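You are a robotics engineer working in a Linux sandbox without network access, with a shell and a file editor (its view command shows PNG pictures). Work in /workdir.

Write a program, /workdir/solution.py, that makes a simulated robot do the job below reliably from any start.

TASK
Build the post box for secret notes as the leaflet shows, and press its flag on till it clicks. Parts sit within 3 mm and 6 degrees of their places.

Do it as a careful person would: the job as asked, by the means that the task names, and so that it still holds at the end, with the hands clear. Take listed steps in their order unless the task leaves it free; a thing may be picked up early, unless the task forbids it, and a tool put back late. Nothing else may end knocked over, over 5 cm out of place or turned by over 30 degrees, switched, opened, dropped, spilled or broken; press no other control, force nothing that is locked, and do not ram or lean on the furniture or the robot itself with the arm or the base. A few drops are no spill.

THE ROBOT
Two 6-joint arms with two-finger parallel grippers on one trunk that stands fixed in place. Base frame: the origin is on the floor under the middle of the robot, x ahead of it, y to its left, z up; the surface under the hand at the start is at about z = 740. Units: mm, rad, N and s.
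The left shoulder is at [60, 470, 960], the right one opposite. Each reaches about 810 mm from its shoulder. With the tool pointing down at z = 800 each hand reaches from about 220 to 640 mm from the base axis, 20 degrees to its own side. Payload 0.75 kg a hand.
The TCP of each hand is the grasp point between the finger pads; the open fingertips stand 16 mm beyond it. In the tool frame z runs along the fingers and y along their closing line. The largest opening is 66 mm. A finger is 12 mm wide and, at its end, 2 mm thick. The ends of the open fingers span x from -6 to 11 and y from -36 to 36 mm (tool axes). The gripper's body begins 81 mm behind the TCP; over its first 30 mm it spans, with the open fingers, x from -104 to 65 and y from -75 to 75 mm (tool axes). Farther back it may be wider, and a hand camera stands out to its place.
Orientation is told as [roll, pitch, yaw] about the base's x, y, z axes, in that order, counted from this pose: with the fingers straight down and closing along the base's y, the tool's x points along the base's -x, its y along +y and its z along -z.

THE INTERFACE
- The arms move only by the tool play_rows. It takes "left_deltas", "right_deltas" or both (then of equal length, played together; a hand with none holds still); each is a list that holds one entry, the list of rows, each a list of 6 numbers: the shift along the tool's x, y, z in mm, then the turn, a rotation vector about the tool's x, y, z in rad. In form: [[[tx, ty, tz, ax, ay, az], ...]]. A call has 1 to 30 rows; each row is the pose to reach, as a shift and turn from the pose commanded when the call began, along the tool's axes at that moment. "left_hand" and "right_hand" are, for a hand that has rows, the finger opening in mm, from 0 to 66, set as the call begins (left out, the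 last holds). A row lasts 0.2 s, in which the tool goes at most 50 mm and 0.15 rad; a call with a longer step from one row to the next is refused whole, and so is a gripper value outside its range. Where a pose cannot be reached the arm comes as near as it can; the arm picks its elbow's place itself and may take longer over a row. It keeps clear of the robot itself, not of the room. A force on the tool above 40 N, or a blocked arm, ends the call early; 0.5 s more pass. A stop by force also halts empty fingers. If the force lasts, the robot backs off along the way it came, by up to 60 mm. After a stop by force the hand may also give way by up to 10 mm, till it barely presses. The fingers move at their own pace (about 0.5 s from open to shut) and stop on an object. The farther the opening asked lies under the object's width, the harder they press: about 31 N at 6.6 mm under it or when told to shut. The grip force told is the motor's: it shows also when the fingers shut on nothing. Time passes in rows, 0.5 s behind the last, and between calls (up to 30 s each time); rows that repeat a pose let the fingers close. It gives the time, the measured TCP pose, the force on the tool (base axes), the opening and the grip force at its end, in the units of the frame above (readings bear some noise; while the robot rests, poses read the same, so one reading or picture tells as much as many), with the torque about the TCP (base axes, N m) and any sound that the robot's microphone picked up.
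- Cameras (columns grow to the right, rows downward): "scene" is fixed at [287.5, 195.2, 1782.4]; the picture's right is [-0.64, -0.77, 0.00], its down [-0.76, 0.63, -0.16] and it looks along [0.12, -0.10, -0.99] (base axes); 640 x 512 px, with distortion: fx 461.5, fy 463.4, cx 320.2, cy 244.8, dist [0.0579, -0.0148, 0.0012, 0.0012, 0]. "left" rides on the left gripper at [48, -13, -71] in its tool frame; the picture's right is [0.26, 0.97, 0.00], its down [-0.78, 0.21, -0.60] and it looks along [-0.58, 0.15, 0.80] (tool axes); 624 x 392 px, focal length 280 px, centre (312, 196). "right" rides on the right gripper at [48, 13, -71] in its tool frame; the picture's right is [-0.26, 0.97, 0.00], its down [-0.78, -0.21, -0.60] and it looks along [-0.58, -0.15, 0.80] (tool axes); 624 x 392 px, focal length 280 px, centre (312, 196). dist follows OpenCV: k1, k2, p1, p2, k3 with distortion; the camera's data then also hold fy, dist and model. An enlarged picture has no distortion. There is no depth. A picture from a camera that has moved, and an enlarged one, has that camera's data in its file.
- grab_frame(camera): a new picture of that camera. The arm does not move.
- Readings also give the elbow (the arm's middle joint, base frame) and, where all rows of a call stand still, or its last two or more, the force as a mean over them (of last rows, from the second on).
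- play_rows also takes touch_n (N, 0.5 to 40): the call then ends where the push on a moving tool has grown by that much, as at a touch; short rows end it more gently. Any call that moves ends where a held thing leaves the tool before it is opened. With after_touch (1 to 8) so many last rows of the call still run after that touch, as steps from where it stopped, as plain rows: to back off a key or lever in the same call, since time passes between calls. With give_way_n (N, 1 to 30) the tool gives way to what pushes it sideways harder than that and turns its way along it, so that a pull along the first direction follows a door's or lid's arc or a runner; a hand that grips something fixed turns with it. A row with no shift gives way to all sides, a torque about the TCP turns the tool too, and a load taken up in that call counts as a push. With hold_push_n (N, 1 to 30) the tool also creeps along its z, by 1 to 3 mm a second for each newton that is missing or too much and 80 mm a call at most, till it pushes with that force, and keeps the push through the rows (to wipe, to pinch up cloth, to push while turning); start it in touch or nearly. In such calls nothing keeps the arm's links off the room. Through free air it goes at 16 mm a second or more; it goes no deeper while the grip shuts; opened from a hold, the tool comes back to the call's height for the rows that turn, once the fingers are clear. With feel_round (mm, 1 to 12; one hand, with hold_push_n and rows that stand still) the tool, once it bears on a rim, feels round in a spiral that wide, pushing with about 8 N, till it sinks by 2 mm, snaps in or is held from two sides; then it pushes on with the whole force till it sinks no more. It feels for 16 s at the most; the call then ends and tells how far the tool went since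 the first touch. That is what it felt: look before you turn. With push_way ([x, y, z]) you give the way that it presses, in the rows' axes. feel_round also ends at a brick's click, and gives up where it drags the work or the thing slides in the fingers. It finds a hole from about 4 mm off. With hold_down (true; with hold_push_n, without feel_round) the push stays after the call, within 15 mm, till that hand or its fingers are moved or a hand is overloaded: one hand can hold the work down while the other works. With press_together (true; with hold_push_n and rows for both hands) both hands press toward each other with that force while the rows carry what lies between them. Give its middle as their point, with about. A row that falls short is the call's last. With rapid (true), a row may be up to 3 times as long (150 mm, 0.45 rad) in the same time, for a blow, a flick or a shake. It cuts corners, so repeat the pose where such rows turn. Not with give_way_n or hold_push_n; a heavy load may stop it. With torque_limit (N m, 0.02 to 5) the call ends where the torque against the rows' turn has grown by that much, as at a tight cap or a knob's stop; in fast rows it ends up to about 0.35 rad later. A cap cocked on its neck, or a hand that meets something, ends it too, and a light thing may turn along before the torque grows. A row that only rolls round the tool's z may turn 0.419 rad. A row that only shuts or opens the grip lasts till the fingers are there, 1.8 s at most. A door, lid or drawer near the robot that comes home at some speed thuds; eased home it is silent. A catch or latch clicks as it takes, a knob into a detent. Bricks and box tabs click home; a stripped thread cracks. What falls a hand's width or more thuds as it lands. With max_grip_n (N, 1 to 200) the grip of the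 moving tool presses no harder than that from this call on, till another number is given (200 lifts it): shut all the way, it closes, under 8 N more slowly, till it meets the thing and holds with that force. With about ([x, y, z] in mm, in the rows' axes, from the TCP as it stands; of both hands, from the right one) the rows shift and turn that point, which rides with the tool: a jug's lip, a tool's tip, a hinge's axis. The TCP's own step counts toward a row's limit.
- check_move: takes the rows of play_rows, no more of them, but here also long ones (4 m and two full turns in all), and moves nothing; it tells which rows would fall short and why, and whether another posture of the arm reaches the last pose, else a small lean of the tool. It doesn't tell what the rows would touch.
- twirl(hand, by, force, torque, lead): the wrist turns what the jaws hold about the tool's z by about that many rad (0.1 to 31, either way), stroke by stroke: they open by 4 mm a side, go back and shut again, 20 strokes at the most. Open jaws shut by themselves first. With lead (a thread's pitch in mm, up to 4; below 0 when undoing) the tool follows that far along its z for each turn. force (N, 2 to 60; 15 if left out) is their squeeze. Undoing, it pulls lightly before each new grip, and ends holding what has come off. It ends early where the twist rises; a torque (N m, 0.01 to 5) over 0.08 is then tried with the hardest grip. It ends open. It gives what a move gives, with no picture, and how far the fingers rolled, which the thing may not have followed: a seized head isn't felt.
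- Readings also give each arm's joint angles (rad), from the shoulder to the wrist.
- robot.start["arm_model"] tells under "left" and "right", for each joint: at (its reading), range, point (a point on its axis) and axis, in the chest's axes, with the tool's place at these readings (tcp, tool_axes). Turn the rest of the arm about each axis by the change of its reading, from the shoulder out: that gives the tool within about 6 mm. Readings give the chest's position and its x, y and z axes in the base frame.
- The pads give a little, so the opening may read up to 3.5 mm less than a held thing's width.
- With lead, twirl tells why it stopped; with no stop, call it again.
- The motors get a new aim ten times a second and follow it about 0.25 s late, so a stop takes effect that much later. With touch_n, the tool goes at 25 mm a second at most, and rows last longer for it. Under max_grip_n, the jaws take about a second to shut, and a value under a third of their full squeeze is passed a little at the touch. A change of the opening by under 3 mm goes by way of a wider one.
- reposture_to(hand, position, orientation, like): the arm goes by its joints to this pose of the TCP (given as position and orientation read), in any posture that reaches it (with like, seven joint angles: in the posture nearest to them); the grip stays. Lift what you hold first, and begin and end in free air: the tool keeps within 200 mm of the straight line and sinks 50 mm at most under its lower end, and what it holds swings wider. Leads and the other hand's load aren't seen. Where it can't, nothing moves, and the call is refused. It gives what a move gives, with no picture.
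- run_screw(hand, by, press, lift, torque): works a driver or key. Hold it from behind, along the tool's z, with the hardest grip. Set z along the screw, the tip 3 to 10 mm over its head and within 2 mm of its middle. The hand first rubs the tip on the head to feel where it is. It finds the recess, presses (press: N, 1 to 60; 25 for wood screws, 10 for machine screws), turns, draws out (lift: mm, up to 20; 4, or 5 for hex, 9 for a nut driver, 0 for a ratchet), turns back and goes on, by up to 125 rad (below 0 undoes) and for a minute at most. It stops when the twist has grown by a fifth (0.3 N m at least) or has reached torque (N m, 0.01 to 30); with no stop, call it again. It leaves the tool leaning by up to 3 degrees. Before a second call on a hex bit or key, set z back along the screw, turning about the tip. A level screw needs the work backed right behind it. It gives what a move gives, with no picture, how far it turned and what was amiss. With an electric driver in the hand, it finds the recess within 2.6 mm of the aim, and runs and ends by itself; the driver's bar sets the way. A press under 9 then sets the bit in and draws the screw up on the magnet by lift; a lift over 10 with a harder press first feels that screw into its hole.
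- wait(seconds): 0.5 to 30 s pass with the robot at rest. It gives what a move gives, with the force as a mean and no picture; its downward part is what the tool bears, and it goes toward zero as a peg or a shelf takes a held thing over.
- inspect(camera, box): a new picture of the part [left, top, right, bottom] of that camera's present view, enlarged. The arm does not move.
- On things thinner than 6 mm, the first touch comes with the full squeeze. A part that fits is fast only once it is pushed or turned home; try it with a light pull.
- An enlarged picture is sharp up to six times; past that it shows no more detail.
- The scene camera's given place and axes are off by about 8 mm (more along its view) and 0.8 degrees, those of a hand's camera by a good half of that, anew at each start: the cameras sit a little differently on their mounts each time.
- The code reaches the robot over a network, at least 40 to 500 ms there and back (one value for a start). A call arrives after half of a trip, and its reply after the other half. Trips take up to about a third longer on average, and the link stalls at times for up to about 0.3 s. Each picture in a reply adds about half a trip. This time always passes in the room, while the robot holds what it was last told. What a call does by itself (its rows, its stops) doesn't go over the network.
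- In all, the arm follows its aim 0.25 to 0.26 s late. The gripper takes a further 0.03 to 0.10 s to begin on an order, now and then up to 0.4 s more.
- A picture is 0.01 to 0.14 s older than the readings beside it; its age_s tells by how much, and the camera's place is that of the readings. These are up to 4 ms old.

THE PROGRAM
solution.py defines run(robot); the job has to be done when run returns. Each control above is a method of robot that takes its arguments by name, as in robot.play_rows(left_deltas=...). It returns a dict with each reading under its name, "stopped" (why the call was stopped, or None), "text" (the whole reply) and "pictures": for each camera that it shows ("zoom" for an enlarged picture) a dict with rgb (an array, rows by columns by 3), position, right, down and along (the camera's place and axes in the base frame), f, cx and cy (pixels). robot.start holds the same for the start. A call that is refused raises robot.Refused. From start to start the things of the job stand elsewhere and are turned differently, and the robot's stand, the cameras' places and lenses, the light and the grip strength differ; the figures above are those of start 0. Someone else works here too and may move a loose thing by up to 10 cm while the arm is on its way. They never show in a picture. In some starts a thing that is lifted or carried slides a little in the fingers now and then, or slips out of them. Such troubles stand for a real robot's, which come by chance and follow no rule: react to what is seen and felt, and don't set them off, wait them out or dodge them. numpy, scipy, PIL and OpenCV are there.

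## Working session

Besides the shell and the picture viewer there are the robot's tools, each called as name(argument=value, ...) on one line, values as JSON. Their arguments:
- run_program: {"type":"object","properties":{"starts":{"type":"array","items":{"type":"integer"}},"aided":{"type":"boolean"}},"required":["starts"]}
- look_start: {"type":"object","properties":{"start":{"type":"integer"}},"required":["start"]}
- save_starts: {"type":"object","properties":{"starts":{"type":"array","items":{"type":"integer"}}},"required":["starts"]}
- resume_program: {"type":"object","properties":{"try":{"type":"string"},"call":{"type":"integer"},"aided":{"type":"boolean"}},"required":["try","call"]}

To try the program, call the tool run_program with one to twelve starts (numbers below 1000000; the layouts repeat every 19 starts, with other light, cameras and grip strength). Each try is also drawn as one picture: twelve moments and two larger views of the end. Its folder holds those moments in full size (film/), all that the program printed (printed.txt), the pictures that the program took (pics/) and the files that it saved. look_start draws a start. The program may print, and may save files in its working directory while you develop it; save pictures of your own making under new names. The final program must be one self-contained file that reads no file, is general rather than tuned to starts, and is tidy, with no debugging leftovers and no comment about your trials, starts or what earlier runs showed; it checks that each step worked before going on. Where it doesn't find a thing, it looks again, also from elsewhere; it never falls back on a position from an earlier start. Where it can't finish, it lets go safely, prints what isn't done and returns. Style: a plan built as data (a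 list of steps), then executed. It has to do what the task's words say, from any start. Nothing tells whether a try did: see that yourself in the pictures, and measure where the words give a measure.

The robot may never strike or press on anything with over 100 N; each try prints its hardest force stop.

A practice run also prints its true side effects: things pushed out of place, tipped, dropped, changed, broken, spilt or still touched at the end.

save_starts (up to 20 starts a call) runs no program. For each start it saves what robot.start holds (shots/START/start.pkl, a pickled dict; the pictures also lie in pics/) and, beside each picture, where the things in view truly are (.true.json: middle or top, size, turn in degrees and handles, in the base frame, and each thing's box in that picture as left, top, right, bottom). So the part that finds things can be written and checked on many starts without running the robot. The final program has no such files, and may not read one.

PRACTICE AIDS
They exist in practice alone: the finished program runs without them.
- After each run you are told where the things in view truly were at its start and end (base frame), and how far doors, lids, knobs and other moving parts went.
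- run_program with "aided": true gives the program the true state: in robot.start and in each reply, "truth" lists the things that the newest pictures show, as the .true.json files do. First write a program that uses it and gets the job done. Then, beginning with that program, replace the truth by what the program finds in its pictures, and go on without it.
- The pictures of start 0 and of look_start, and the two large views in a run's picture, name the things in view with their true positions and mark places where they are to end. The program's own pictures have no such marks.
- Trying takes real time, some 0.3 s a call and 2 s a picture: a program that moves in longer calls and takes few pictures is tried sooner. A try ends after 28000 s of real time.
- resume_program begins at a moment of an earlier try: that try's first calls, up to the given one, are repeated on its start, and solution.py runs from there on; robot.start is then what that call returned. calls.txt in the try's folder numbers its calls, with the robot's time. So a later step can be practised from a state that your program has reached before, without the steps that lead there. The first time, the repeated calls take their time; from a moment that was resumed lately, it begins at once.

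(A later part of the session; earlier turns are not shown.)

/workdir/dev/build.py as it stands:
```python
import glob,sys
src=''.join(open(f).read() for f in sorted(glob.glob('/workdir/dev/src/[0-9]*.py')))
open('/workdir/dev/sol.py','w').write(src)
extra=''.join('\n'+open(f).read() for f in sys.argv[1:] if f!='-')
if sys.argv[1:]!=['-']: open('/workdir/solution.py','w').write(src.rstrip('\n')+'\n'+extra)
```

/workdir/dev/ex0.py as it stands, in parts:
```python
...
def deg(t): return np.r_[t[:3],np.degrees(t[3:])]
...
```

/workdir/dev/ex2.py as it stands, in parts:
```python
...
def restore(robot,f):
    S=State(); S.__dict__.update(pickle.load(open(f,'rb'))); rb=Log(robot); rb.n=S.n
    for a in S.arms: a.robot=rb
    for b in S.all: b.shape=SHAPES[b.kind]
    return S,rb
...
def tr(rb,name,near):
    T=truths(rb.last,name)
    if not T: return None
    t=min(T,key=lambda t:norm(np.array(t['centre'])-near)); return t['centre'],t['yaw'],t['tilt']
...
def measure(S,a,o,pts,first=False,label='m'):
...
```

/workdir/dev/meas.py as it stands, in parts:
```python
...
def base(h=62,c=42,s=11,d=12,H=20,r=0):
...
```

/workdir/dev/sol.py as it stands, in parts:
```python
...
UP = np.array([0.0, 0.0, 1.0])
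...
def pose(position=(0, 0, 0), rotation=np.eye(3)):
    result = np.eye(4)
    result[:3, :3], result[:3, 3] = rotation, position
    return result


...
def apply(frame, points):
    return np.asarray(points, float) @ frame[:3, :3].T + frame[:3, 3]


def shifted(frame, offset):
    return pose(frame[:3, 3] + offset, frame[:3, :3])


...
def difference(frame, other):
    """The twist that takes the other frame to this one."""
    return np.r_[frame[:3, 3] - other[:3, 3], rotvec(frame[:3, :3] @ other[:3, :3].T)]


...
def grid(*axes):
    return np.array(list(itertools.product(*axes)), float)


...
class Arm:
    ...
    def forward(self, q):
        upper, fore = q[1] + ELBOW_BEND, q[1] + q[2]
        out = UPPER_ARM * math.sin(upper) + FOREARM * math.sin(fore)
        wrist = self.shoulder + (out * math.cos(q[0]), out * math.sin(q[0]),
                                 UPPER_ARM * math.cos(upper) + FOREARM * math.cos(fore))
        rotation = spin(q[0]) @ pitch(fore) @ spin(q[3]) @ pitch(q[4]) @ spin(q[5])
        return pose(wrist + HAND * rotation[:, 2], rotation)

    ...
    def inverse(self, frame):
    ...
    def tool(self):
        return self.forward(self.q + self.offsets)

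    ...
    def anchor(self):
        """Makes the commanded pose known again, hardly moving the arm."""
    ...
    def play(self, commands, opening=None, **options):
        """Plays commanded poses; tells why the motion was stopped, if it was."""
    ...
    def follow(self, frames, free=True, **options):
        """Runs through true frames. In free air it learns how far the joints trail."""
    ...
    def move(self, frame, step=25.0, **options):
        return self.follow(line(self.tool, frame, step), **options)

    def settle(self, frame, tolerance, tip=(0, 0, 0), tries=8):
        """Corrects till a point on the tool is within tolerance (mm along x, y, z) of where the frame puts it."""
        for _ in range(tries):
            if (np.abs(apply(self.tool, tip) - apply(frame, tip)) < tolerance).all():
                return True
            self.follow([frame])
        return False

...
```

View /workdir/dev/a.png

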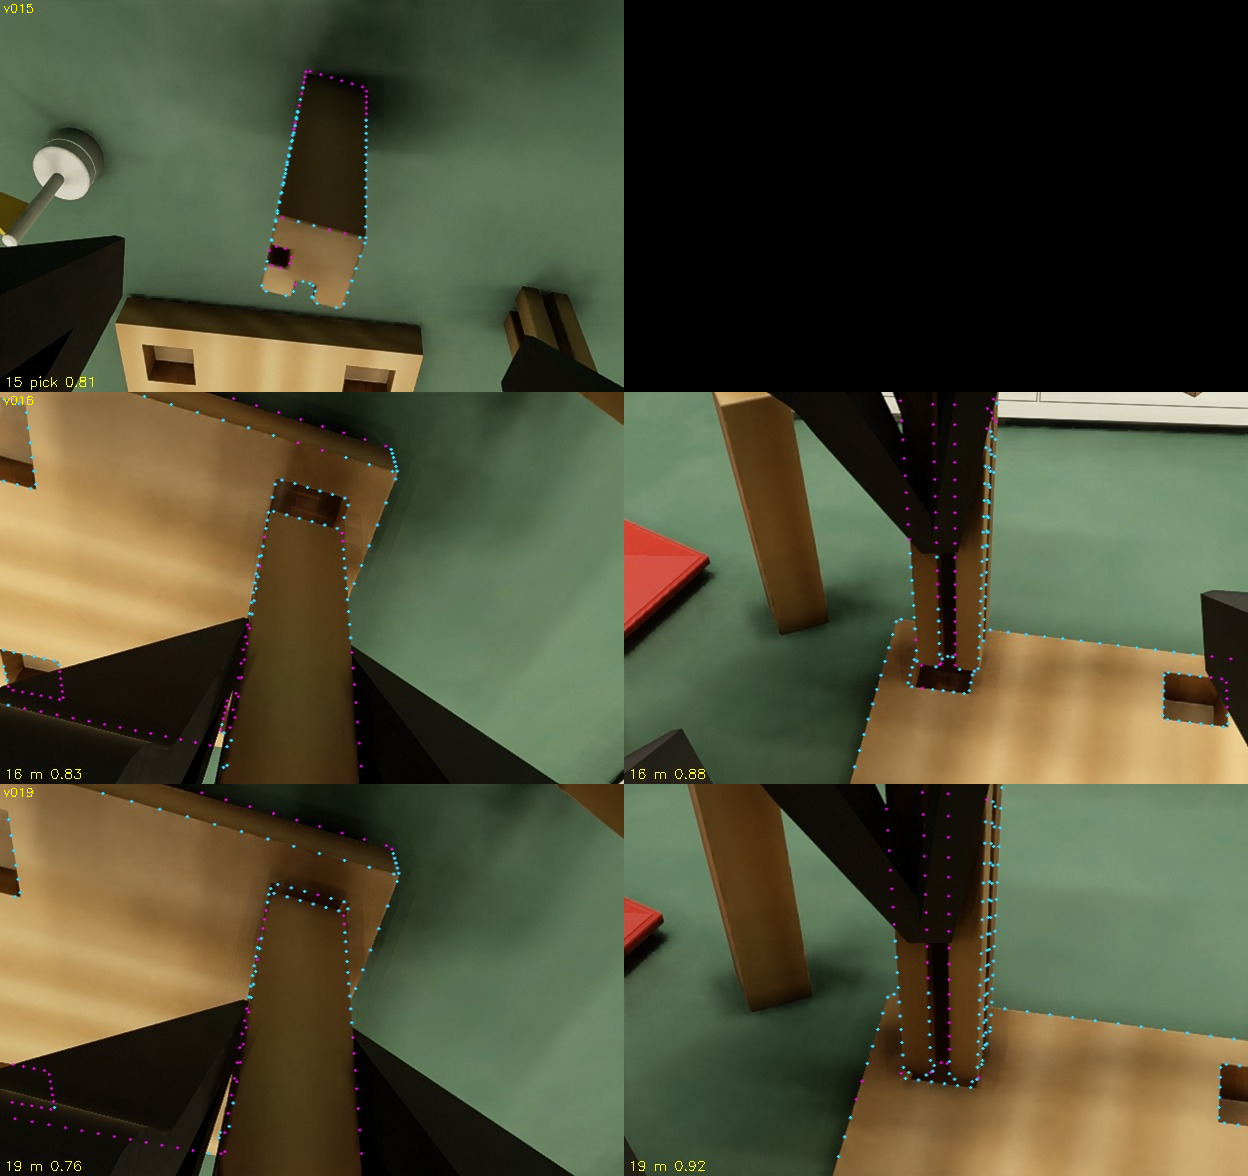

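```bash
cd /workdir; cat > dev/ex4.py <<'E'
def run(robot):
    sys.stdout=open('log.txt','w',buffering=1)
    S,rb=restore(robot,'/workdir/runs/013_start6/ck_hover.pkl'); a,o=S.arms; p=a.load; seat=S.seat
    hover=lambda dz,dx=0,dy=0: S.base.frame@seat@pose((dx,dy,14+dz))@inv(a.grip)
    pts=lambda: np.vstack([apply(S.base.frame@seat,grid((-22,22),(-22,22),(14,))),apply(p.frame,grid((-10,10),(-10,10),(0,60)))])
    rel=lambda: deg(difference(inv(S.base.frame@seat)@p.frame,pose((0,0,14))))
    def up():
        a.move(shifted(a.tool,UP*(6-rel()[2])),4); a.follow([hover(5)]); measure(S,a,o,pts()); print(' up',rel())
    up()
    for dx,dy in ((0,0),(.7,0),(0,-1),(1,1)):
        print('=== straight',dx,dy); a.settle(hover(3,dx,dy),(.6,.6,1),a.grip[:3,3],4); print(' start',rel())
        for z in (1,-1,-3,-5,-7):
            a.follow([hover(z,dx,dy)],free=False); print('  ',z,rel(),a.force,tr(rb,'box base',p.middle))
        measure(S,a,o,pts()); print(' end',rel()); up()
    for dx,dy in ((1.5,0),(-1.5,2),(2,-2)):
        print('=== feel',dx,dy); a.settle(hover(2,dx,dy),(.6,.6,1),a.grip[:3,3],4); print(' start',rel())
        rb.verbose=True; a.play([a.command]*3,hold_push_n=8,feel_round=4,push_way=(a.tool[:3,:3].T@-UP).tolist()); rb.verbose=False; print(rb.last['text'])
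        print('  ',rel(),a.force,tr(rb,'box base',p.middle)); a.anchor(); print('  anchored',rel(),a.force)
        measure(S,a,o,pts()); print(' end',rel()); up()
E
python dev/build.py dev/dbg.py dev/ex0.py dev/ex2.py dev/ex4.py
```

```text
(no output)
```

resume_program(try="runs/013_start6", call=88, aided=true)

```text
start 6: the program ran to its end; ended at 272 s after 100 calls; force stops 0; side effects: wj post is still touched; picture: runs/014_start6/film.png
truly, at the start (base frame, mm): post box base middle [423.0, 9.0, 750.0], turned 179.0 degrees; grooved post middle [280.0, 26.0, 785.0], turned -100.0 degrees; grooved post middle [384.0, 227.0, 785.0], turned -19.0 degrees; grooved post middle [504.0, 114.0, 785.0], turned -60.0 degrees; grooved post middle [349.0, 117.0, 785.0], turned 174.0 degrees; slotted wall middle [328.0, -205.0, 783.0], turned -90.0 degrees; plywood wall middle [404.0, -205.0, 783.0], turned -90.0 degrees; plywood wall middle [366.0, -205.0, 783.0], turned -90.0 degrees; plywood wall middle [442.0, -205.0, 783.0], turned -90.0 degrees; post box roof middle [488.0, 228.0, 765.0], turned 158.0 degrees; flag middle [297.0, -68.0, 769.0], turned 143.0 degrees; stick-on wax seal middle [412.0, 405.0, 787.0], turned -90.0 degrees
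truly, at the end (base frame, mm): post box base middle [421.0, 14.0, 750.0], turned 176.0 degrees; grooved post middle [464.0, 52.0, 809.0], turned 175.0 degrees; grooved post middle [384.0, 227.0, 785.0], turned -19.0 degrees; grooved post middle [504.0, 114.0, 785.0], turned -60.0 degrees; grooved post middle [349.0, 117.0, 785.0], turned 174.0 degrees; slotted wall middle [328.0, -205.0, 783.0], turned -90.0 degrees; plywood wall middle [404.0, -205.0, 783.0], turned -90.0 degrees; plywood wall middle [366.0, -205.0, 783.0], turned -90.0 degrees; plywood wall middle [442.0, -205.0, 783.0], turned -90.0 degrees; post box roof middle [488.0, 228.0, 765.0], turned 158.0 degrees; flag middle [297.0, -68.0, 769.0], turned 143.0 degrees; leaflet middle [745.0, -26.0, 873.0], turned -85.0 degrees; seal holder middle [443.0, 405.0, 762.0], turned -90.0 degrees; stick-on wax seal middle [412.0, 405.0, 787.0], turned -90.0 degrees
truly, parts that move: creased sheet right corner turns from -180 (shut) to 0 (open) degrees: -16 at the start, -16 to -16 on the way, -16 at the end; creased sheet front flap turns from 180 (shut) to 0 (open) degrees: 17.9 at the start, 17.9 to 17.9 on the way, 17.9 at the end; pink mailer left inner wall turns from 90 (shut) to 0 (open) degrees: 0 at the start, 0 to 0 on the way, 0 at the end; pink mailer left wall top turns from 90 (shut) to 0 (open) degrees: 0 at the start, 0 to 0 on the way, 0 at the end; pink mailer left front ear turns from 90 (shut) to 0 (open) degrees: -0 at the start, -0 to -0 on the way, -0 at the end; pink mailer left outer wall turns from 90 (shut) to 0 (open) degrees: -0 at the start, -0 to -0 on the way, -0 at the end
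```

```bash
cd /workdir; cat runs/014*/log.txt
```

```text
 measure [0.73, 0.85, 0.62, 0.39] grip change [ 0.25 -0.43  0.07  0.06 -0.56 -0.61] base [421.59  13.25 740.62] 177.5
 up [-0.08  1.49  5.82  0.83  0.1   1.6 ]
=== straight 0 0
 start [-0.09 -0.2   3.06  0.01  0.12  0.33]
   1 [-0.02 -0.65  1.06 -0.02  0.11  0.39] [-1.   1.6  3.4] ([420.0, 13.0, 750.0], 178.0, 0)
   -1 [ 1.27 -1.95 -3.28 -0.25 -0.34  0.43] [-3.   2.6  0.9] ([420.0, 13.0, 750.0], 178.0, 0)
   -3 [ 1.39 -2.26 -5.96 -0.33 -0.5   0.48] [-4.8  4.2  0.9] ([420.0, 13.0, 750.0], 178.0, 0)
   -5 [ 1.62 -2.19 -8.17 -0.39 -0.57  0.47] [-3.5  3.5  2.5] ([420.0, 13.0, 750.0], 178.0, 0)
   -7 [ 1.44 -2.31 -9.48 -0.41 -0.58  0.5 ] [-4.3  2.7  2.9] ([420.0, 13.0, 750.0], 178.0, 0)
 measure [0.62, 0.75, 0.67, 0.41] grip change [ 0.41  0.09  0.24 -0.24  0.28  0.29] base [421.51  13.65 739.76] 177.95
 end [ 0.91 -1.97 -8.95 -0.62 -0.27 -0.19]
 measure [0.78, 0.85, 0.67, 0.53] grip change [-0.03  0.25  0.7  -0.34 -0.13 -0.49] base [421.23  14.27 740.79] 178.09
 up [-1.24  1.66  4.1   0.46  0.45  0.56]
=== straight 0.7 0
 start [ 1.16 -1.48  3.39 -0.22 -0.41  0.12]
   1 [-2.68  0.82  0.82  0.3   0.34  0.18] [0.3 0.1 4.9] ([420.0, 13.0, 750.0], 178.0, 0)
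   -1 [-2.96  0.98  0.71  0.35  0.4   0.2 ] [ 1.7 -0.3 10.2] ([420.0, 13.0, 750.0], 178.0, 0)
   -3 [-3.16  1.21  0.69  0.55  0.59  0.17] [-0.1  0.2 10.8] ([420.0, 13.0, 750.0], 178.0, 0)
   -5 [-3.16  1.21  0.69  0.55  0.59  0.17] [ 0.3  0.3 10.4] ([420.0, 13.0, 750.0], 178.0, 0)
   -7 [-3.3   1.34  0.59  0.57  0.62  0.18] [-0.8  0.8 11.3] ([420.0, 13.0, 750.0], 178.0, 0)
 measure [0.76, 0.84, 0.6, 0.47] grip change [-0.81  0.09  0.81  0.01 -0.81 -0.28] base [421.69  14.1  740.47] 178.07
 end [-2.86  2.12  0.39  1.3   0.65  0.47]
 measure [0.67, 0.85, 0.73, 0.45] grip change [-0.07 -0.15 -0.04  0.01 -0.47  0.04] base [422.19  14.69 740.64] 178.23
 up [ 2.17 -0.87  6.42  0.53 -0.03 -0.13]
=== straight 0 -1
 start [-1.46 -1.71  0.64 -0.06  0.16  0.11]
   1 [-1.63 -1.56  0.53 -0.02  0.21  0.11] [ 0.8 -0.6  7.4] ([420.0, 13.0, 750.0], 178.0, 0)
   -1 [-1.75 -1.35  0.54  0.    0.24  0.11] [0.8 1.  7.8] ([420.0, 13.0, 750.0], 178.0, 0)
   -3 [-1.94 -1.08  0.53  0.06  0.3   0.11] [-1.9  3.3  8.9] ([420.0, 13.0, 750.0], 178.0, 0)
   -5 [-2.3  -0.64  0.36  0.12  0.37  0.11] [ 0.4  0.4 12.5] ([420.0, 13.0, 750.0], 178.0, 0)
   -7 [-2.65 -0.22  0.34  0.23  0.49  0.13] [-0.2  2.6 12.5] ([420.0, 13.0, 750.0], 178.0, 0)
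 measure [0.7, 0.84, 0.57, 0.52] grip change [-0.34  0.02  0.17  0.16  0.23 -0.12] base [421.84  13.95 740.2 ] 178.18
 end [-2.93 -0.62  0.76 -0.12  0.33  0.28]
 measure [0.66, 0.85, 0.7, 0.56] grip change [ 0.35  0.19  0.3  -0.2   0.47 -0.33] base [421.67  13.72 741.15] 178.18
 up [-1.98  0.39  3.69 -0.38  0.1   0.7 ]
=== straight 1 1
 start [ 2.21 -0.2   2.97 -0.21 -0.2  -0.09]
   1 [ 2.66 -0.97 -0.63 -0.27 -0.42 -0.12] [-6.1  5.3  6.1] ([420.0, 13.0, 750.0], 178.0, 0)
   -1 [ 0.08 -0.22 -2.01  0.03 -0.06  0.05] [-1.2  0.3  2.9] ([420.0, 13.0, 750.0], 178.0, 0)
   -3 [-0.08  0.28 -2.34  0.17 -0.05  0.12] [-0.5  0.   4.9] ([420.0, 13.0, 750.0], 178.0, 0)
   -5 [-0.37  0.45 -3.1   0.21  0.    0.14] [-0.2  1.1  5.8] ([420.0, 13.0, 750.0], 178.0, 0)
   -7 [-0.27  0.52 -5.32  0.25 -0.09  0.22] [-1.3  0.   5.2] ([420.0, 13.0, 750.0], 178.0, 0)
 measure [0.77, 0.76, 0.74, 0.51] grip change [ 0.97 -0.1  -0.23  0.01  0.59 -0.15] base [421.86  14.09 741.28] 178.28
 end [-0.09 -0.03 -5.32 -0.36 -0.06  0.27]
 measure [0.62, 0.8, 0.75, 0.59] grip change [-0.01 -0.07 -0.57  0.14  0.6  -0.17] base [421.61  14.48 741.11] 177.19
 up [ 3.58 -2.87  2.83 -0.88 -0.89  1.28]
=== feel 1.5 0
 start [ 1.43 -0.61  2.21 -0.04  0.04  0.02]
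   call 157 play_rows 3.3s stopped in row 3 (left hand): it sank and bears again, or is held from two sides; the commanded pose is now the measured one clock: 216.0
   call 158 reposture_to 1.1s None clock: 216.8
clock: 216.8
left_position: [466.7, 52.9, 809.2]
left_orientation: [-0.005, -0.183, -1.655]
left_contact_force: [0.5, -0.5, 0.5]
left_torque: [0.09, 0.07, 0.01]
left_gripper_width: 19.5
left_grip_force: 27.1
left_joint angles: [0.747, 0.916, 0.0, 0.958, 0.159, 1.162, -0.963]
left_elbow: [259.5, 283.8, 1097.9]
right_position: [330.0, 40.7, 875.6]
right_orientation: [0.709, 1.107, -2.177]
right_contact_force: [1.0, 0.3, -0.1]
right_torque: [-0.03, -0.03, -0.04]
right_gripper_width: 66.2
right_grip_force: 0.2
right_joint angles: [1.391, 0.764, 0.0, 1.501, -1.529, 1.063, -1.271]
right_elbow: [104.2, -222.6, 1136.8]
chest position: [-0.0, 0.2, 960.1]
chest axes: [[1.0, 0.0, 0.0], [0.0, 1.0, 0.0], [0.0, 0.0, 1.0]]
   [ -1.14   2.29 -13.42  -0.     0.13   0.5 ] [ 0.5 -0.5  0.5] ([421.0, 13.0, 750.0], 176.0, 0)
  anchored [ -1.26   2.39 -13.42   0.02   0.15   0.51] [ 1.4 -1.3 -0.6]
 measure [0.73, 0.71, 0.72, 0.46] grip change [ 0.73  0.19 -0.13 -0.12  0.64  0.05] base [421.95  13.92 740.64] 176.06
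 end [ -0.3    0.27 -12.95  -0.61   0.28   1.61]
 measure [0.75, 0.85, 0.56, 0.9] grip change [ 0.73 -0.21  0.01  0.36  1.55  0.92] base [422.29  14.14 740.62] 175.96
 up [-0.77 -0.59  5.35 -1.68  0.01 -0.61]
=== feel -1.5 2
 start [-1.34  2.1   2.19 -0.1  -0.29 -0.15]
   call 169 play_rows 18.8s None clock: 241.7
clock: 241.7
left_position: [470.5, 51.4, 821.1]
left_orientation: [0.012, -0.234, -1.682]
left_contact_force: [-5.8, 5.1, 9.8]
left_mean force: [-0.58, 0.52, 8.67]
left_torque: [0.09, 0.0, 0.06]
left_gripper_width: 19.5
left_grip_force: 27.3
left_joint angles: [0.733, 0.885, 0.0, 0.986, 0.202, 1.131, -1.021]
left_elbow: [261.3, 287.8, 1101.8]
right_position: [330.3, 41.0, 875.8]
right_orientation: [0.709, 1.107, -2.176]
right_contact_force: [0.0, 0.3, -0.3]
right_mean force: [-0.09, -0.21, -0.09]
right_torque: [0.01, -0.01, -0.04]
right_gripper_width: 66.2
right_grip_force: 0.0
right_joint angles: [1.391, 0.764, 0.0, 1.501, -1.529, 1.063, -1.271]
right_elbow: [105.5, -223.4, 1132.9]
left joints allow a turn about the tool's z of: [1.92, -4.014]
the left tool went since the first touch: [-0.1, 0.7, -1.5]
chest position: [-0.1, 0.2, 960.1]
chest axes: [[1.0, 0.0, 0.0002], [0.0, 1.0, 0.0], [-0.0002, 0.0, 1.0]]
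   [-4.2   4.2  -1.43  0.91  0.74 -0.66] [-5.8  5.1  9.8] ([421.0, 14.0, 750.0], 176.0, 0)
  anchored [-3.16  3.52 -1.13  0.7   0.54 -0.88] [-1.7  2.4  0.1]
 measure [0.68, 0.84, 0.75, 0.3] grip change [-0.53  0.54 -1.51 -0.59 -0.23 -0.15] base [422.44  14.19 740.59] 175.81
 end [-3.41  3.66  0.53  0.95  1.13 -0.46]
 measure [0.53, 0.85, 0.72, 0.39] grip change [-0.29  0.02  0.67  0.02  0.57  0.09] base [422.7   13.33 741.49] 175.71
 up [ 0.84  0.28  4.4  -0.41  0.09  0.18]
=== feel 2 -2
 start [ 3.93 -2.21  0.63 -0.19 -0.38  0.06]
   call 181 play_rows 20.8s None clock: 268.4
clock: 268.4
left_position: [469.3, 52.9, 818.9]
left_orientation: [0.031, -0.264, -1.695]
left_contact_force: [2.3, -1.4, 8.1]
left_mean force: [0.11, -0.06, 8.21]
left_torque: [-0.19, -0.23, 0.04]
left_gripper_width: 19.5
left_grip_force: 27.2
left_joint angles: [0.728, 0.855, 0.0, 1.056, 0.225, 1.065, -1.058]
left_elbow: [257.7, 295.2, 1111.6]
right_position: [330.4, 41.0, 875.8]
right_orientation: [0.709, 1.107, -2.176]
right_contact_force: [-0.7, -0.5, 0.1]
right_mean force: [0.04, -0.08, -0.03]
right_torque: [0.0, 0.02, 0.01]
right_gripper_width: 66.2
right_grip_force: 0.0
right_joint angles: [1.389, 0.764, 0.0, 1.501, -1.529, 1.063, -1.271]
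right_elbow: [105.5, -223.4, 1132.9]
left joints allow a turn about the tool's z of: [1.92, -4.014]
the left tool went since the first touch: [-0.1, 1.3, -2.4]
chest position: [-0.1, 0.2, 960.1]
chest axes: [[1.0, 0.0, 0.0001], [0.0, 1.0, 0.0001], [-0.0001, -0.0001, 1.0]]
   [-3.72  4.35 -3.32  2.25  2.36 -0.85] [ 2.3 -1.4  8.1] ([421.0, 14.0, 750.0], 176.0, 0)
  anchored [-3.6   4.67 -3.13  2.33  2.3  -0.87] [ 4.  -2.3  0.3]
 measure [0.7, 0.83, 0.48, 0.75] grip change [ 0.31  0.29 -1.17 -0.24 -0.18  0.53] base [422.44  14.46 740.75] 175.71
 end [-4.22  5.22 -1.3   2.52  2.69 -1.34]
 measure [0.64, 0.79, 0.71, 0.83] grip change [-0.22 -0.3  -0.96  0.08  0.06  0.21] base [422.76  14.61 740.81] 175.74
 up [ 3.85  0.98  3.72 -0.15 -0.25 -0.27]
```

```bash
cd /workdir; cat > dev/ex5.py <<'E'
def run(robot):
    sys.stdout=open('log.txt','w',buffering=1)
    S,rb=restore(robot,'/workdir/runs/013_start6/ck_hover.pkl'); a,o=S.arms; p=a.load
    a.move(shifted(a.tool,UP*30)); a.anchor(); c0=a.inverse(a.command); q0=a.q.copy(); print(a.lags*1000)
    I=np.eye(6)/1000
    def go(cs,tag):
        a.play([a.forward(c0+c) for c in cs]); print(tag,'c',cs[-1]*1000,'q',((a.q-q0)*1000).round(1),'tip',p.position)
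    for j,A in ((0,25),(4,25),(2,45),(3,25),(1,45)):
        for e in (0,0,0,1,2,3,2.5,0):
            go([-A*I[j],-A*I[j],-A*I[j],(A/3+e)*I[j]],'j%d'%j)
        for e in (0,0,1,2):
            go([-A*I[j],-A*I[j],-A*I[j]]+[(-A+(4*A/3+e)*k/4)*I[j] for k in (1,2,3,4)],'j%d slow'%j)
        go([0*I[j]],'centre')
E
python dev/build.py dev/dbg.py dev/ex0.py dev/ex2.py dev/ex5.py
```

```text
(no output)
```

resume_program(try="runs/013_start6", call=88)

```text
start 6: the program ran to its end; ended at 268 s after 67 calls; force stops 0; side effects: wj post is still touched; picture: runs/015_start6/film.png
truly, at the start (base frame, mm): post box base middle [423.0, 9.0, 750.0], turned 179.0 degrees; grooved post middle [280.0, 26.0, 785.0], turned -100.0 degrees; grooved post middle [384.0, 227.0, 785.0], turned -19.0 degrees; grooved post middle [504.0, 114.0, 785.0], turned -60.0 degrees; grooved post middle [349.0, 117.0, 785.0], turned 174.0 degrees; slotted wall middle [328.0, -205.0, 783.0], turned -90.0 degrees; plywood wall middle [404.0, -205.0, 783.0], turned -90.0 degrees; plywood wall middle [366.0, -205.0, 783.0], turned -90.0 degrees; plywood wall middle [442.0, -205.0, 783.0], turned -90.0 degrees; post box roof middle [488.0, 228.0, 765.0], turned 158.0 degrees; flag middle [297.0, -68.0, 769.0], turned 143.0 degrees; stick-on wax seal middle [412.0, 405.0, 787.0], turned -90.0 degrees
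truly, at the end (base frame, mm): post box base middle [420.0, 13.0, 750.0], turned 178.0 degrees; grooved post middle [463.0, 49.0, 837.0], turned 178.0 degrees; grooved post middle [384.0, 227.0, 785.0], turned -19.0 degrees; grooved post middle [504.0, 114.0, 785.0], turned -60.0 degrees; grooved post middle [349.0, 117.0, 785.0], turned 174.0 degrees; slotted wall middle [328.0, -205.0, 783.0], turned -90.0 degrees; plywood wall middle [404.0, -205.0, 783.0], turned -90.0 degrees; plywood wall middle [366.0, -205.0, 783.0], turned -90.0 degrees; plywood wall middle [442.0, -205.0, 783.0], turned -90.0 degrees; post box roof middle [488.0, 228.0, 765.0], turned 158.0 degrees; flag middle [297.0, -68.0, 769.0], turned 143.0 degrees; leaflet middle [745.0, -26.0, 873.0], turned -85.0 degrees; stick-on wax seal middle [412.0, 405.0, 787.0], turned -90.0 degrees; seal holder middle [443.0, 405.0, 762.0], turned -90.0 degrees
```

```bash
cd /workdir; cat runs/015*/log.txt
```

```text
[[-5.85 11.64 -5.5   2.    0.26 -3.38]
 [ 4.57 49.4   8.3   3.28  8.76  3.67]]
j0 c [8.33 0.   0.   0.   0.   0.  ] q [ 6.1 -0.3  9.5 -0.7 -4.4  0. ] tip [468.14  53.42 791.96]
j0 c [8.33 0.   0.   0.   0.   0.  ] q [ 8.  -1.  10.1 -0.7 -0.4  2. ] tip [468.08  54.89 792.08]
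j0 c [8.33 0.   0.   0.   0.   0.  ] q [11.1 -0.9  9.3 -0.6 -3.2  2. ] tip [470.11  55.57 792.29]
j0 c [9.33 0.   0.   0.   0.   0.  ] q [ 9.7 -1.4  9.9 -0.4 -0.4  2. ] tip [468.91  55.56 792.37]
j0 c [10.33  0.    0.    0.    0.    0.  ] q [ 9.7 -1.8  9.9 -0.4 -0.2  2. ] tip [468.93  55.55 792.57]
j0 c [11.33  0.    0.    0.    0.    0.  ] q [11.4 -2.4 12.2 -0.5 -1.6  2. ] tip [469.44  56.44 792.25]
j0 c [10.83  0.    0.    0.    0.    0.  ] q [ 7.9 -2.   6.7  0.3  4.2  2. ] tip [468.19  54.96 793.59]
j0 c [8.33 0.   0.   0.   0.   0.  ] q [ 8.5 -2.4 -4.1  0.2 11.6  2. ] tip [469.57  54.08 797.08]
j0 slow c [8.33 0.   0.   0.   0.   0.  ] q [ 3.  -2.3 -4.4  0.3  4.3  2. ] tip [468.78  50.58 797.3 ]
j0 slow c [8.33 0.   0.   0.   0.   0.  ] q [ 7.  -2.2 -0.9 -3.   1.7  2. ] tip [469.59  51.91 796.29]
j0 slow c [9.33 0.   0.   0.   0.   0.  ] q [ 5.7 -2.8  7.9 -2.8  0.9  2. ] tip [467.29  53.11 793.87]
j0 slow c [10.33  0.    0.    0.    0.    0.  ] q [ 5.1 -3.  14.3  2.  -5.7  2. ] tip [467.64  53.99 791.98]
centre c [0. 0. 0. 0. 0. 0.] q [ 5.6 -3.3 14.8  2.2 -5.   0. ] tip [467.61  54.41 791.96]
j4 c [0.   0.   0.   0.   8.33 0.  ] q [ 5.6 -3.2 14.8 -0.8 -4.1  2. ] tip [466.95  54.02 791.96]
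j4 c [0.   0.   0.   0.   8.33 0.  ] q [ 5.3 -3.8 15.3 -0.9 -4.3  2. ] tip [466.86  53.92 792.18]
j4 c [0.   0.   0.   0.   8.33 0.  ] q [ 4.7 -4.2  6.6 -1.1  2.3  2. ] tip [467.33  52.83 794.98]
j4 c [0.   0.   0.   0.   9.33 0.  ] q [ 5.3 -4.8  4.4 -0.9 16.3  2. ] tip [465.44  54.9  795.76]
j4 c [ 0.    0.    0.    0.   10.33  0.  ] q [ 4.  -4.7 -5.7  0.3 15.2  0. ] tip [467.64  52.28 798.88]
j4 c [ 0.    0.    0.    0.   11.33  0.  ] q [ 3.6 -4.8 -4.6  0.2 11.3  0. ] tip [467.97  51.66 798.68]
j4 c [ 0.    0.    0.    0.   10.83  0.  ] q [ 3.4 -4.4  3.3  0.1 18.9  0. ] tip [464.5   54.61 795.77]
j4 c [0.   0.   0.   0.   8.33 0.  ] q [ 3.6 -4.3  2.4  0.2  4.1 -1. ] tip [467.65  51.98 796.29]
j4 slow c [0.   0.   0.   0.   8.33 0.  ] q [ 2.6 -5.3  9.3  2.2 11.5 -1. ] tip [464.67  54.61 794.46]
j4 slow c [0.   0.   0.   0.   8.33 0.  ] q [ 2.3 -4.8 16.5 -0.9 -0.5  0. ] tip [464.65  53.5  792.26]
j4 slow c [0.   0.   0.   0.   9.33 0.  ] q [ 2.3 -5.   9.9  0.1 -0.1  0. ] tip [466.28  52.25 794.47]
j4 slow c [ 0.    0.    0.    0.   10.33  0.  ] q [ 2.2 -5.2  9.5  2.   6.6  0. ] tip [465.38  53.61 794.47]
centre c [0. 0. 0. 0. 0. 0.] q [ 1.9 -5.4  9.7  2.   4.9  0. ] tip [465.57  53.23 794.56]
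j2 c [ 0.  0. 15.  0.  0.  0.] q [ 1.9 -5.5 14.7 -1.  -3.   0. ] tip [465.44  52.41 793.3 ]
j2 c [ 0.  0. 15.  0.  0.  0.] q [ 2.2 -6.3 20.6 -0.9 -5.7  0. ] tip [464.86  53.3  791.98]
j2 c [ 0.  0. 15.  0.  0.  0.] q [ 2.3 -5.8 16.5  0.1 -3.1  0. ] tip [465.43  53.11 792.89]
j2 c [ 0.  0. 16.  0.  0.  0.] q [ 2.3 -6.1  6.3  2.1 -1.1 -1. ] tip [467.77  51.54 796.2 ]
j2 c [ 0.  0. 17.  0.  0.  0.] q [ 1.1 -6.2 17.   2.4 -2.4 -1. ] tip [465.1   53.21 792.88]
j2 c [ 0.  0. 18.  0.  0.  0.] q [-1.1 -6.  28.   0.3 -9.6 -3. ] tip [462.62  53.2  789.48]
j2 c [ 0.   0.  17.5  0.   0.   0. ] q [-0.7 -5.9  9.2  2.4  0.6 -3. ] tip [465.53  51.35 795.1 ]
j2 c [ 0.  0. 15.  0.  0.  0.] q [-1.  -6.  -7.4  0.3  6.1 -3. ] tip [467.83  48.17 800.41]
j2 slow c [ 0.  0. 15.  0.  0.  0.] q [-0.7 -5.3 14.9 -2.6 -1.9 -3. ] tip [463.81  51.34 793.15]
j2 slow c [ 0.  0. 15.  0.  0.  0.] q [-0.7 -6.  15.   0.4 -4.5 -3. ] tip [464.86  51.36 793.49]
j2 slow c [ 0.  0. 16.  0.  0.  0.] q [-0.8 -5.7  8.6  0.4  2.  -3. ] tip [465.01  51.1  795.2 ]
j2 slow c [ 0.  0. 17.  0.  0.  0.] q [-0.8 -5.7  9.5  0.4  1.9 -3. ] tip [464.77  51.24 794.9 ]
centre c [0. 0. 0. 0. 0. 0.] q [-0.9 -5.8  4.6  0.4  4.1 -3. ] tip [465.5   50.51 796.5 ]
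j3 c [0.   0.   0.   8.33 0.   0.  ] q [-1.3 -6.   1.5  2.2  1.  -1. ] tip [466.97  49.42 797.61]
j3 c [0.   0.   0.   8.33 0.   0.  ] q [-0.8 -6.   4.9  2.4 -2.6 -1. ] tip [467.1   49.8  796.61]
j3 c [0.   0.   0.   8.33 0.   0.  ] q [-1.2 -6.  13.6  6.3 -5.9 -1. ] tip [466.23  51.72 793.81]
j3 c [0.   0.   0.   9.33 0.   0.  ] q [ -0.9  -6.2  16.3   2.3 -10.    2. ] tip [465.96  50.97 793.3 ]
j3 c [ 0.    0.    0.   10.33  0.    0.  ] q [-0.6 -6.3 15.5  7.4 -1.8  2. ] tip [465.53  53.23 793.31]
j3 c [ 0.    0.    0.   11.33  0.    0.  ] q [-0.3 -6.7 15.1  7.5 -4.1  0. ] tip [466.21  52.84 793.69]
j3 c [ 0.    0.    0.   10.83  0.    0.  ] q [-1.1 -7.  16.5  4.3 -4.5  0. ] tip [465.13  52.15 793.48]
j3 c [0.   0.   0.   8.33 0.   0.  ] q [-1.3 -7.1 13.7  4.2 -2.2  0. ] tip [465.26  51.82 794.38]
j3 slow c [0.   0.   0.   8.33 0.   0.  ] q [-0.8 -7.  13.9  7.4 -9.1  0. ] tip [467.29  51.46 794.39]
j3 slow c [0.   0.   0.   8.33 0.   0.  ] q [-0.9 -7.3 13.7  7.3 -5.2 -1. ] tip [466.53  52.01 794.48]
j3 slow c [0.   0.   0.   9.33 0.   0.  ] q [-1.  -7.8 14.1  7.4 -7.5 -1. ] tip [466.92  51.62 794.72]
j3 slow c [ 0.    0.    0.   10.33  0.    0.  ] q [-1.4 -7.7  9.6  7.2  1.  -1. ] tip [466.12  51.91 795.92]
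centre c [0. 0. 0. 0. 0. 0.] q [-1.2 -7.9  9.6  7.2  2.1 -1. ] tip [465.98  52.15 796.01]
j1 c [ 0. 15.  0.  0.  0.  0.] q [-0.9 -5.7  1.4  0.4  0.7 -1. ] tip [466.88  49.25 797.51]
j1 c [ 0. 15.  0.  0.  0.  0.] q [-1.  -2.7  9.5  2.3 -0.6 -1. ] tip [465.18  51.42 793.18]
j1 c [ 0. 15.  0.  0.  0.  0.] q [-1.   7.2 -7.9  2.3  6.1 -1. ] tip [466.69  49.89 792.78]
j1 c [ 0. 16.  0.  0.  0.  0.] q [-0.9 -1.4 -8.5  0.4  5.2 -1. ] tip [467.78  48.34 798.09]
j1 c [ 0. 17.  0.  0.  0.  0.] q [ -1.5   9.4 -14.7   4.2  11.1  -1. ] tip [467.15  49.69 793.49]
j1 c [ 0. 18.  0.  0.  0.  0.] q [ -0.9  20.8 -30.9   0.3  20.2 -10. ] tip [467.2   48.59 791.87]
j1 c [ 0.  17.5  0.   0.   0.   0. ] q [ -2.6  12.5 -30.6   2.4  15.2 -10. ] tip [468.75  46.53 796.7 ]
j1 c [ 0. 15.  0.  0.  0.  0.] q [ -2.6   3.   -9.4   2.4  -0.9 -10. ] tip [468.16  47.25 795.92]
j1 slow c [ 0. 15.  0.  0.  0.  0.] q [-2.5 -5.5  7.9  0.4 -0.9 -3. ] tip [464.96  49.74 795.37]
j1 slow c [ 0. 15.  0.  0.  0.  0.] q [-2.4 -1.7  9.3  0.5 -0.9 -3. ] tip [464.24  50.57 792.68]
j1 slow c [ 0. 16.  0.  0.  0.  0.] q [-2.2 -8.   9.6  0.6 -6.  -3. ] tip [466.02  49.1  796.41]
j1 slow c [ 0. 17.  0.  0.  0.  0.] q [-2.7 -2.5  2.9  2.4 -2.3 -3. ] tip [466.32  49.06 795.19]
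centre c [0. 0. 0. 0. 0. 0.] q [-2.5 -2.1  2.6  0.5  8.2 -3. ] tip [464.05  50.55 794.89]
```

```bash
cd /workdir; cat > dev/ex5.py <<'E'
def run(robot):
    sys.stdout=open('log.txt','w',buffering=1)
    S,rb=restore(robot,'/workdir/runs/013_start6/ck_hover.pkl'); a,o=S.arms; p=a.load
    a.move(shifted(a.tool,UP*30)); a.anchor(); c0=a.inverse(a.command); q0=a.q.copy(); print((q0-c0)*1000)
    I=np.eye(6)/1000
    def go(cs,tag):
        a.play([a.forward(c0+c) for c in cs]); r=rb.last
        J=np.array([difference(a.forward(a.q+d/10),a.forward(a.q)) for d in I]).T*1e4
        tau=J.T@np.r_[a.force/1000,r['left_torque']]
        raw=np.delete(r['left_joint angles'],2)*a.signs
        print('%.1f'%r['clock'],tag,'c',cs[-1]*1000,'q',((a.q-q0)*1000).round(1),'raw',((raw-q0)*1000).round(0),'tau',tau,'tcp',r['left_position'])
    for k in range(8): go([0*I[0]]*6,'still')
    for k in range(10): go([-40*I[5]]*3+[0*I[0]],'j5')
    for k in range(10): go([-2*I[0]]*3+[0*I[0]],'tiny')
    for k in range(12): go([-25*I[0]]*3+[0*I[0]],'j0')
    for k in range(10): go([-25*I[0]*s for s in (.25,.5,.75,1,1,.75,.5,.25,0,0,0)],'j0slow')
E
python dev/build.py dev/dbg.py dev/ex0.py dev/ex2.py dev/ex5.py
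```

```text
(no output)
```

resume_program(try="runs/013_start6", call=88)

```text
start 6: the program ran to its end; ended at 254 s after 52 calls; force stops 0; side effects: wj post is still touched; picture: runs/016_start6/film.png
truly, at the start (base frame, mm): post box base middle [423.0, 9.0, 750.0], turned 179.0 degrees; grooved post middle [280.0, 26.0, 785.0], turned -100.0 degrees; grooved post middle [384.0, 227.0, 785.0], turned -19.0 degrees; grooved post middle [504.0, 114.0, 785.0], turned -60.0 degrees; grooved post middle [349.0, 117.0, 785.0], turned 174.0 degrees; slotted wall middle [328.0, -205.0, 783.0], turned -90.0 degrees; plywood wall middle [404.0, -205.0, 783.0], turned -90.0 degrees; plywood wall middle [366.0, -205.0, 783.0], turned -90.0 degrees; plywood wall middle [442.0, -205.0, 783.0], turned -90.0 degrees; post box roof middle [488.0, 228.0, 765.0], turned 158.0 degrees; flag middle [297.0, -68.0, 769.0], turned 143.0 degrees; stick-on wax seal middle [412.0, 405.0, 787.0], turned -90.0 degrees
truly, at the end (base frame, mm): post box base middle [420.0, 13.0, 750.0], turned 178.0 degrees; grooved post middle [464.0, 47.0, 839.0], turned 177.0 degrees; grooved post middle [384.0, 227.0, 785.0], turned -19.0 degrees; grooved post middle [504.0, 114.0, 785.0], turned -60.0 degrees; grooved post middle [349.0, 117.0, 785.0], turned 174.0 degrees; slotted wall middle [328.0, -205.0, 783.0], turned -90.0 degrees; plywood wall middle [404.0, -205.0, 783.0], turned -90.0 degrees; plywood wall middle [366.0, -205.0, 783.0], turned -90.0 degrees; plywood wall middle [442.0, -205.0, 783.0], turned -90.0 degrees; post box roof middle [488.0, 228.0, 765.0], turned 158.0 degrees; flag middle [297.0, -68.0, 769.0], turned 143.0 degrees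; leaflet middle [745.0, -26.0, 873.0], turned -85.0 degrees; stick-on wax seal middle [412.0, 405.0, 787.0], turned -90.0 degrees; seal holder middle [443.0, 405.0, 762.0], turned -90.0 degrees
```

```bash
cd /workdir; sed 's/c \[0. 0. 0. 0. 0. 0.\]//' runs/016*/log.txt
```

```text
[-0.51 30.58  0.21  2.72  2.26  0.15]
166.1 still  q [-0.  -0.5  2.  -0.  -1.7  0. ] raw [ 1. -0.  2.  0. -2.  0.] tau [ 0.57 -0.23 -1.07  0.16 -0.91 -0.03] tcp [466.4, 51.2, 854.4]
167.9 still  q [-0.  -1.2  3.3  0.  -2.1  0. ] raw [ 1. -2.  3.  0. -2.  0.] tau [ 0.3   0.06 -1.01  0.06 -0.99 -0.01] tcp [466.3, 51.3, 854.4]
169.8 still  q [-0.1 -1.3  3.4 -0.  -2.   0. ] raw [ 1. -2.  3.  0. -2.  0.] tau [-0.23 -0.44 -1.12 -0.11 -0.85 -0.02] tcp [466.2, 51.3, 854.4]
171.6 still  q [-0.1 -1.9  4.6 -0.1 -2.4  0. ] raw [ 1. -2.  5.  0. -2.  0.] tau [ 0.04 -0.43 -0.94 -0.02 -0.7  -0.01] tcp [466.1, 51.4, 854.4]
173.5 still  q [ 0.  -2.   4.8 -0.  -2.2  0. ] raw [ 1. -2.  5.  0. -2.  0.] tau [ 0.37 -0.21 -0.92  0.14 -0.77  0.  ] tcp [466.1, 51.5, 854.4]
175.3 still  q [-0.1 -2.2  4.9 -0.  -2.   0. ] raw [ 1. -2.  5.  0. -2.  0.] tau [ 0.39 -0.2  -0.68  0.12 -0.55 -0.03] tcp [466.0, 51.5, 854.5]
177.2 still  q [ 0.2 -2.7  5.9 -1.  -2.7  0. ] raw [ 1. -2.  7. -1. -2.  0.] tau [ 0.1   0.14 -0.47  0.01 -0.51  0.  ] tcp [466.0, 51.5, 854.5]
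179.0 still  q [ 0.5 -2.6  6.6 -0.8 -2.6  0. ] raw [ 1. -3.  7. -1. -2.  0.] tau [ 0.57  0.27 -0.29  0.17 -0.4  -0.02] tcp [466.0, 51.8, 854.2]
180.5 j5  q [ 0.3 -2.6  7.8 -1.  -3.4 -5. ] raw [ 1. -3.  9. -1. -2. -5.] tau [ 0.49  0.13 -0.02  0.05 -0.09 -0.08] tcp [465.8, 51.8, 853.8]
181.9 j5  q [ 0.5 -3.1  8.2  0.1  6.2 -5. ] raw [ 1. -3.  9.  0.  7. -5.] tau [ 0.32  1.12  1.26  0.15  0.64 -0.02] tcp [464.5, 53.3, 853.8]
183.4 j5  q [ 0.1 -2.9  5.8 -1.  -1.3 -5. ] raw [ 1. -3.  7. -1. -0. -5.] tau [ 0.01  0.78  0.63 -0.04  0.2  -0.06] tcp [465.8, 51.6, 854.6]
184.8 j5  q [ 0.2 -3.1  5.9  0.   1.  -8. ] raw [ 1. -3.  7.  0.  2. -8.] tau [ 0.12  0.61  0.23  0.03 -0.07 -0.04] tcp [465.6, 52.1, 854.6]
186.3 j5  q [ 0.2 -3.3  6.4 -1.  -2.4 -5. ] raw [ 1. -3.  7. -1. -2. -5.] tau [-0.22 -0.54 -1.3  -0.13 -0.96 -0.02] tcp [465.9, 51.6, 854.7]
187.7 j5  q [ 0.3 -3.6  9.4  0.1 -4.3 -8. ] raw [ 1. -3. 10.  0. -4. -8.] tau [ 0.31 -0.1  -0.88  0.03 -0.78 -0.04] tcp [465.8, 52.1, 853.9]
189.2 j5  q [  0.2  -3.6  11.9  -1.  -10.8  -1. ] raw [  1.  -3.  12.  -1. -11.  -1.] tau [ 0.26 -0.51 -1.53  0.   -1.21 -0.04] tcp [466.1, 51.5, 853.3]
190.6 j5  q [ 0.2 -3.8 11.8  0.1  1.2 -7. ] raw [ 1. -5. 12.  0.  2. -7.] tau [0.07 0.88 0.98 0.14 0.49 0.  ] tcp [464.5, 53.1, 853.1]
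192.0 j5  q [ 0.3 -4.4  9.5 -0.9  1.2 -1. ] raw [ 1. -5. 10. -1.  2. -1.] tau [ 0.1   0.5   0.81  0.07  0.52 -0.04] tcp [464.9, 52.6, 854.2]
193.7 j5  q [ 0.3 -4.5 -0.5 -0.9 -0.7 -7. ] raw [ 1. -5. -0. -1. -0. -7.] tau [ 0.2  -0.31 -0.62 -0.02 -0.47 -0.06] tcp [467.1, 50.6, 857.5]
195.1 tiny  q [ 0.5 -4.5 -0.4 -0.8  2.4 -7. ] raw [ 1. -5. -0. -1.  3. -7.] tau [ 0.48 -0.26 -0.27  0.08 -0.16 -0.06] tcp [466.7, 51.1, 857.4]
196.5 tiny  q [ 0.2 -4.3  2.   0.   0.7 -5. ] raw [ 1. -5.  3.  0.  2. -5.] tau [ 0.43 -0.12 -0.42  0.07 -0.39 -0.03] tcp [466.5, 51.3, 856.5]
198.0 tiny  q [ 0.1 -4.5  2.4  0.   1.2 -5. ] raw [ 1. -5.  3.  0.  2. -5.] tau [ 0.49  0.05 -0.68  0.09 -0.69 -0.05] tcp [466.3, 51.4, 856.5]
199.4 tiny  q [ 0.  -5.2  8.5 -0.  -2.4 -5. ] raw [ 1. -5.  9.  0. -2. -5.] tau [ 0.19 -0.33 -1.44 -0.06 -1.21 -0.06] tcp [465.7, 51.9, 855.1]
200.9 tiny  q [-0.2 -5.3 11.3 -0.1 -4.6 -5. ] raw [ 1. -5. 12.  0. -4. -5.] tau [ 0.09 -0.13 -0.89 -0.09 -0.79 -0.06] tcp [465.4, 52.0, 854.3]
202.3 tiny  q [-0.2 -5.4 11.5 -0.1 -4.2 -5. ] raw [ 1. -5. 12.  0. -4. -5.] tau [-0.49  0.32  0.22 -0.19  0.06 -0.05] tcp [465.3, 52.1, 854.3]
203.8 tiny  q [-0.2 -5.8 11.5 -0.1 -4.1 -5. ] raw [ 1. -5. 12.  0. -4. -5.] tau [-0.23  0.03 -0.16 -0.13 -0.17 -0.05] tcp [465.3, 52.1, 854.5]
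205.2 tiny  q [-0.3 -6.  11.7 -0.1 -3.8 -3. ] raw [ 1. -5. 12.  0. -4. -3.] tau [-0.35  0.22 -0.14 -0.15 -0.23 -0.02] tcp [465.2, 52.1, 854.6]
206.6 tiny  q [-0.3 -6.  11.4 -0.1 -4.1 -3. ] raw [ 1. -5. 12.  0. -4. -3.] tau [-0.17  0.11 -0.03 -0.1  -0.06 -0.08] tcp [465.3, 52.0, 854.7]
208.1 tiny  q [-0.2 -6.2 11.1 -0.1 -1.2 -3. ] raw [ 1. -7. 12.  0. -0. -3.] tau [-0.25  0.96  1.21 -0.06  0.71 -0.04] tcp [465.0, 52.3, 854.8]
209.5 j0  q [ -2.   -6.2  18.7  -1.  -14.6   2. ] raw [ -1.  -7.  19.  -1. -14.   2.] tau [ 0.53 -0.26 -1.49  0.07 -1.28 -0.06] tcp [464.7, 51.1, 852.7]
210.9 j0  q [-4.9 -6.3 11.8 -0.9 -2.5  2. ] raw [-4. -7. 12. -1. -2.  2.] tau [ 0.03  0.95  1.31  0.07  0.8  -0.04] tcp [463.0, 50.3, 854.7]
212.4 j0  q [-4.8 -6.4 11.2 -3.  -3.1  2. ] raw [-4. -7. 12. -3. -2.  2.] tau [0.11 0.85 0.59 0.09 0.18 0.04] tcp [463.0, 49.8, 855.0]
213.8 j0  q [-0.7 -6.2  9.5 -0.6 -4.9  2. ] raw [-1. -7. 10. -1. -4.  2.] tau [ 0.    0.08 -0.28 -0.01 -0.34 -0.02] tcp [465.6, 51.3, 855.4]
215.3 j0  q [-1.5 -6.1  2.9 -0.8  1.4  0. ] raw [-1. -7.  3. -1.  2.  0.] tau [-0.62 -0.16  0.45 -0.21  0.5  -0.03] tcp [465.5, 50.6, 857.3]
216.7 j0  q [-3.7 -6.4 -2.3 -2.9  9.3 -1. ] raw [-3. -7. -2. -3. 10. -1.] tau [ 0.02  0.9   1.85  0.09  1.34 -0.06] tcp [464.1, 49.5, 859.0]
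218.2 j0  q [-1.5 -6.  -2.  -2.8  4.5 -1. ] raw [-1. -7. -2. -3.  5. -1.] tau [-0.29 -0.34 -0.7  -0.15 -0.48  0.02] tcp [465.7, 49.9, 858.8]
219.6 j0  q [-4.7 -6.4  4.2  0.1  7.9  0. ] raw [-4. -7.  5.  0.  9.  0.] tau [ 0.14  0.7   0.92  0.09  0.56 -0.01] tcp [463.1, 50.5, 856.9]
221.1 j0  q [ 0.5 -6.   3.3 -2.8  8.8  2. ] raw [ 1. -7.  3. -3.  9.  2.] tau [0.32 0.48 1.04 0.14 0.75 0.01] tcp [464.9, 52.2, 857.0]
222.5 j0  q [-1.7 -6.5  4.4 -0.9  1.2  2. ] raw [-1. -7.  5. -1.  2.  2.] tau [ 0.52  0.51  0.24  0.14 -0.03 -0.06] tcp [465.2, 50.7, 857.1]
224.0 j0  q [-3.6 -6.2  0.1 -0.5  2.7  2. ] raw [-4. -7. -0. -1.  3.  2.] tau [ 0.69 -0.45 -0.62  0.19 -0.37  0.02] tcp [465.0, 49.5, 858.2]
225.5 j0  q [-2.8 -5.9  4.3  0.4 -6.2  2. ] raw [-3. -7.  5.  0. -5.  2.] tau [ 0.27 -0.24 -0.51  0.05 -0.38 -0.04] tcp [466.0, 49.5, 856.9]
228.3 j0slow c [-0. -0. -0. -0. -0. -0.] q [-2.8 -6.2 18.1 -0.6 -6.2  2. ] raw [-3. -7. 19. -1. -5.  2.] tau [ 0.05  0.57  0.19  0.01 -0.1  -0.04] tcp [463.3, 51.8, 852.7]
231.1 j0slow c [-0. -0. -0. -0. -0. -0.] q [-3.  -7.2 11.5 -2.7 -2.4  2. ] raw [-3. -7. 12. -3. -2.  2.] tau [-0.56  1.09  1.05 -0.12  0.47 -0.04] tcp [463.7, 50.7, 855.4]
234.0 j0slow c [-0. -0. -0. -0. -0. -0.] q [-4.3 -6.9 14.6  0.2 -4.4  0. ] raw [-4. -7. 15.  0. -4.  0.] tau [-0.03  0.57  0.43  0.02  0.12 -0.02] tcp [463.2, 50.9, 854.2]
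236.8 j0slow c [-0. -0. -0. -0. -0. -0.] q [-3.3 -7.3  7.6 -2.8  5.8  2. ] raw [-3. -7.  9. -3.  7.  2.] tau [ 0.39  0.95  1.52  0.25  0.97 -0.03] tcp [463.1, 50.9, 856.5]
239.7 j0slow c [-0. -0. -0. -0. -0. -0.] q [-4.7 -7.2  8.1  0.  -0.8  2. ] raw [-4. -7.  9.  0. -0.  2.] tau [-0.3   0.63  1.53  0.02  1.14 -0.04] tcp [463.7, 50.0, 856.3]
242.5 j0slow c [-0. -0. -0. -0. -0. -0.] q [-4.4 -7.2 -4.5  0.2 13.6  2. ] raw [-4. -7. -4.  0. 14.  2.] tau [-0.21  0.95  1.76  0.04  1.24  0.01] tcp [464.0, 49.8, 860.0]
245.3 j0slow c [-0. -0. -0. -0. -0. -0.] q [-6.8 -7.   8.6  2.  -0.4  0. ] raw [-6. -7.  9.  2. -0.  0.] tau [-0.26  0.48  0.64 -0.08  0.38 -0.05] tcp [462.9, 49.6, 856.0]
248.2 j0slow c [-0. -0. -0. -0. -0. -0.] q [ -4.3  -7.   18.6   0.2 -11.4   0. ] raw [ -4.  -7.  19.   0. -11.   0.] tau [-0.19 -0.27 -1.33 -0.12 -1.09 -0.  ] tcp [463.5, 50.7, 853.1]
251.0 j0slow c [-0. -0. -0. -0. -0. -0.] q [-4.8 -7.1 14.7 -0.9 -0.2  0. ] raw [-4. -7. 15. -1. -0.  0.] tau [-0.52  1.23  1.05 -0.08  0.4  -0.03] tcp [462.2, 51.1, 854.2]
253.8 j0slow c [-0. -0. -0. -0. -0. -0.] q [-5.  -7.6  8.7 -1.  -4.   0. ] raw [-4. -7.  9. -1. -4.  0.] tau [ 0.16  0.19 -0.48  0.1  -0.54  0.04] tcp [463.8, 49.4, 856.5]
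```

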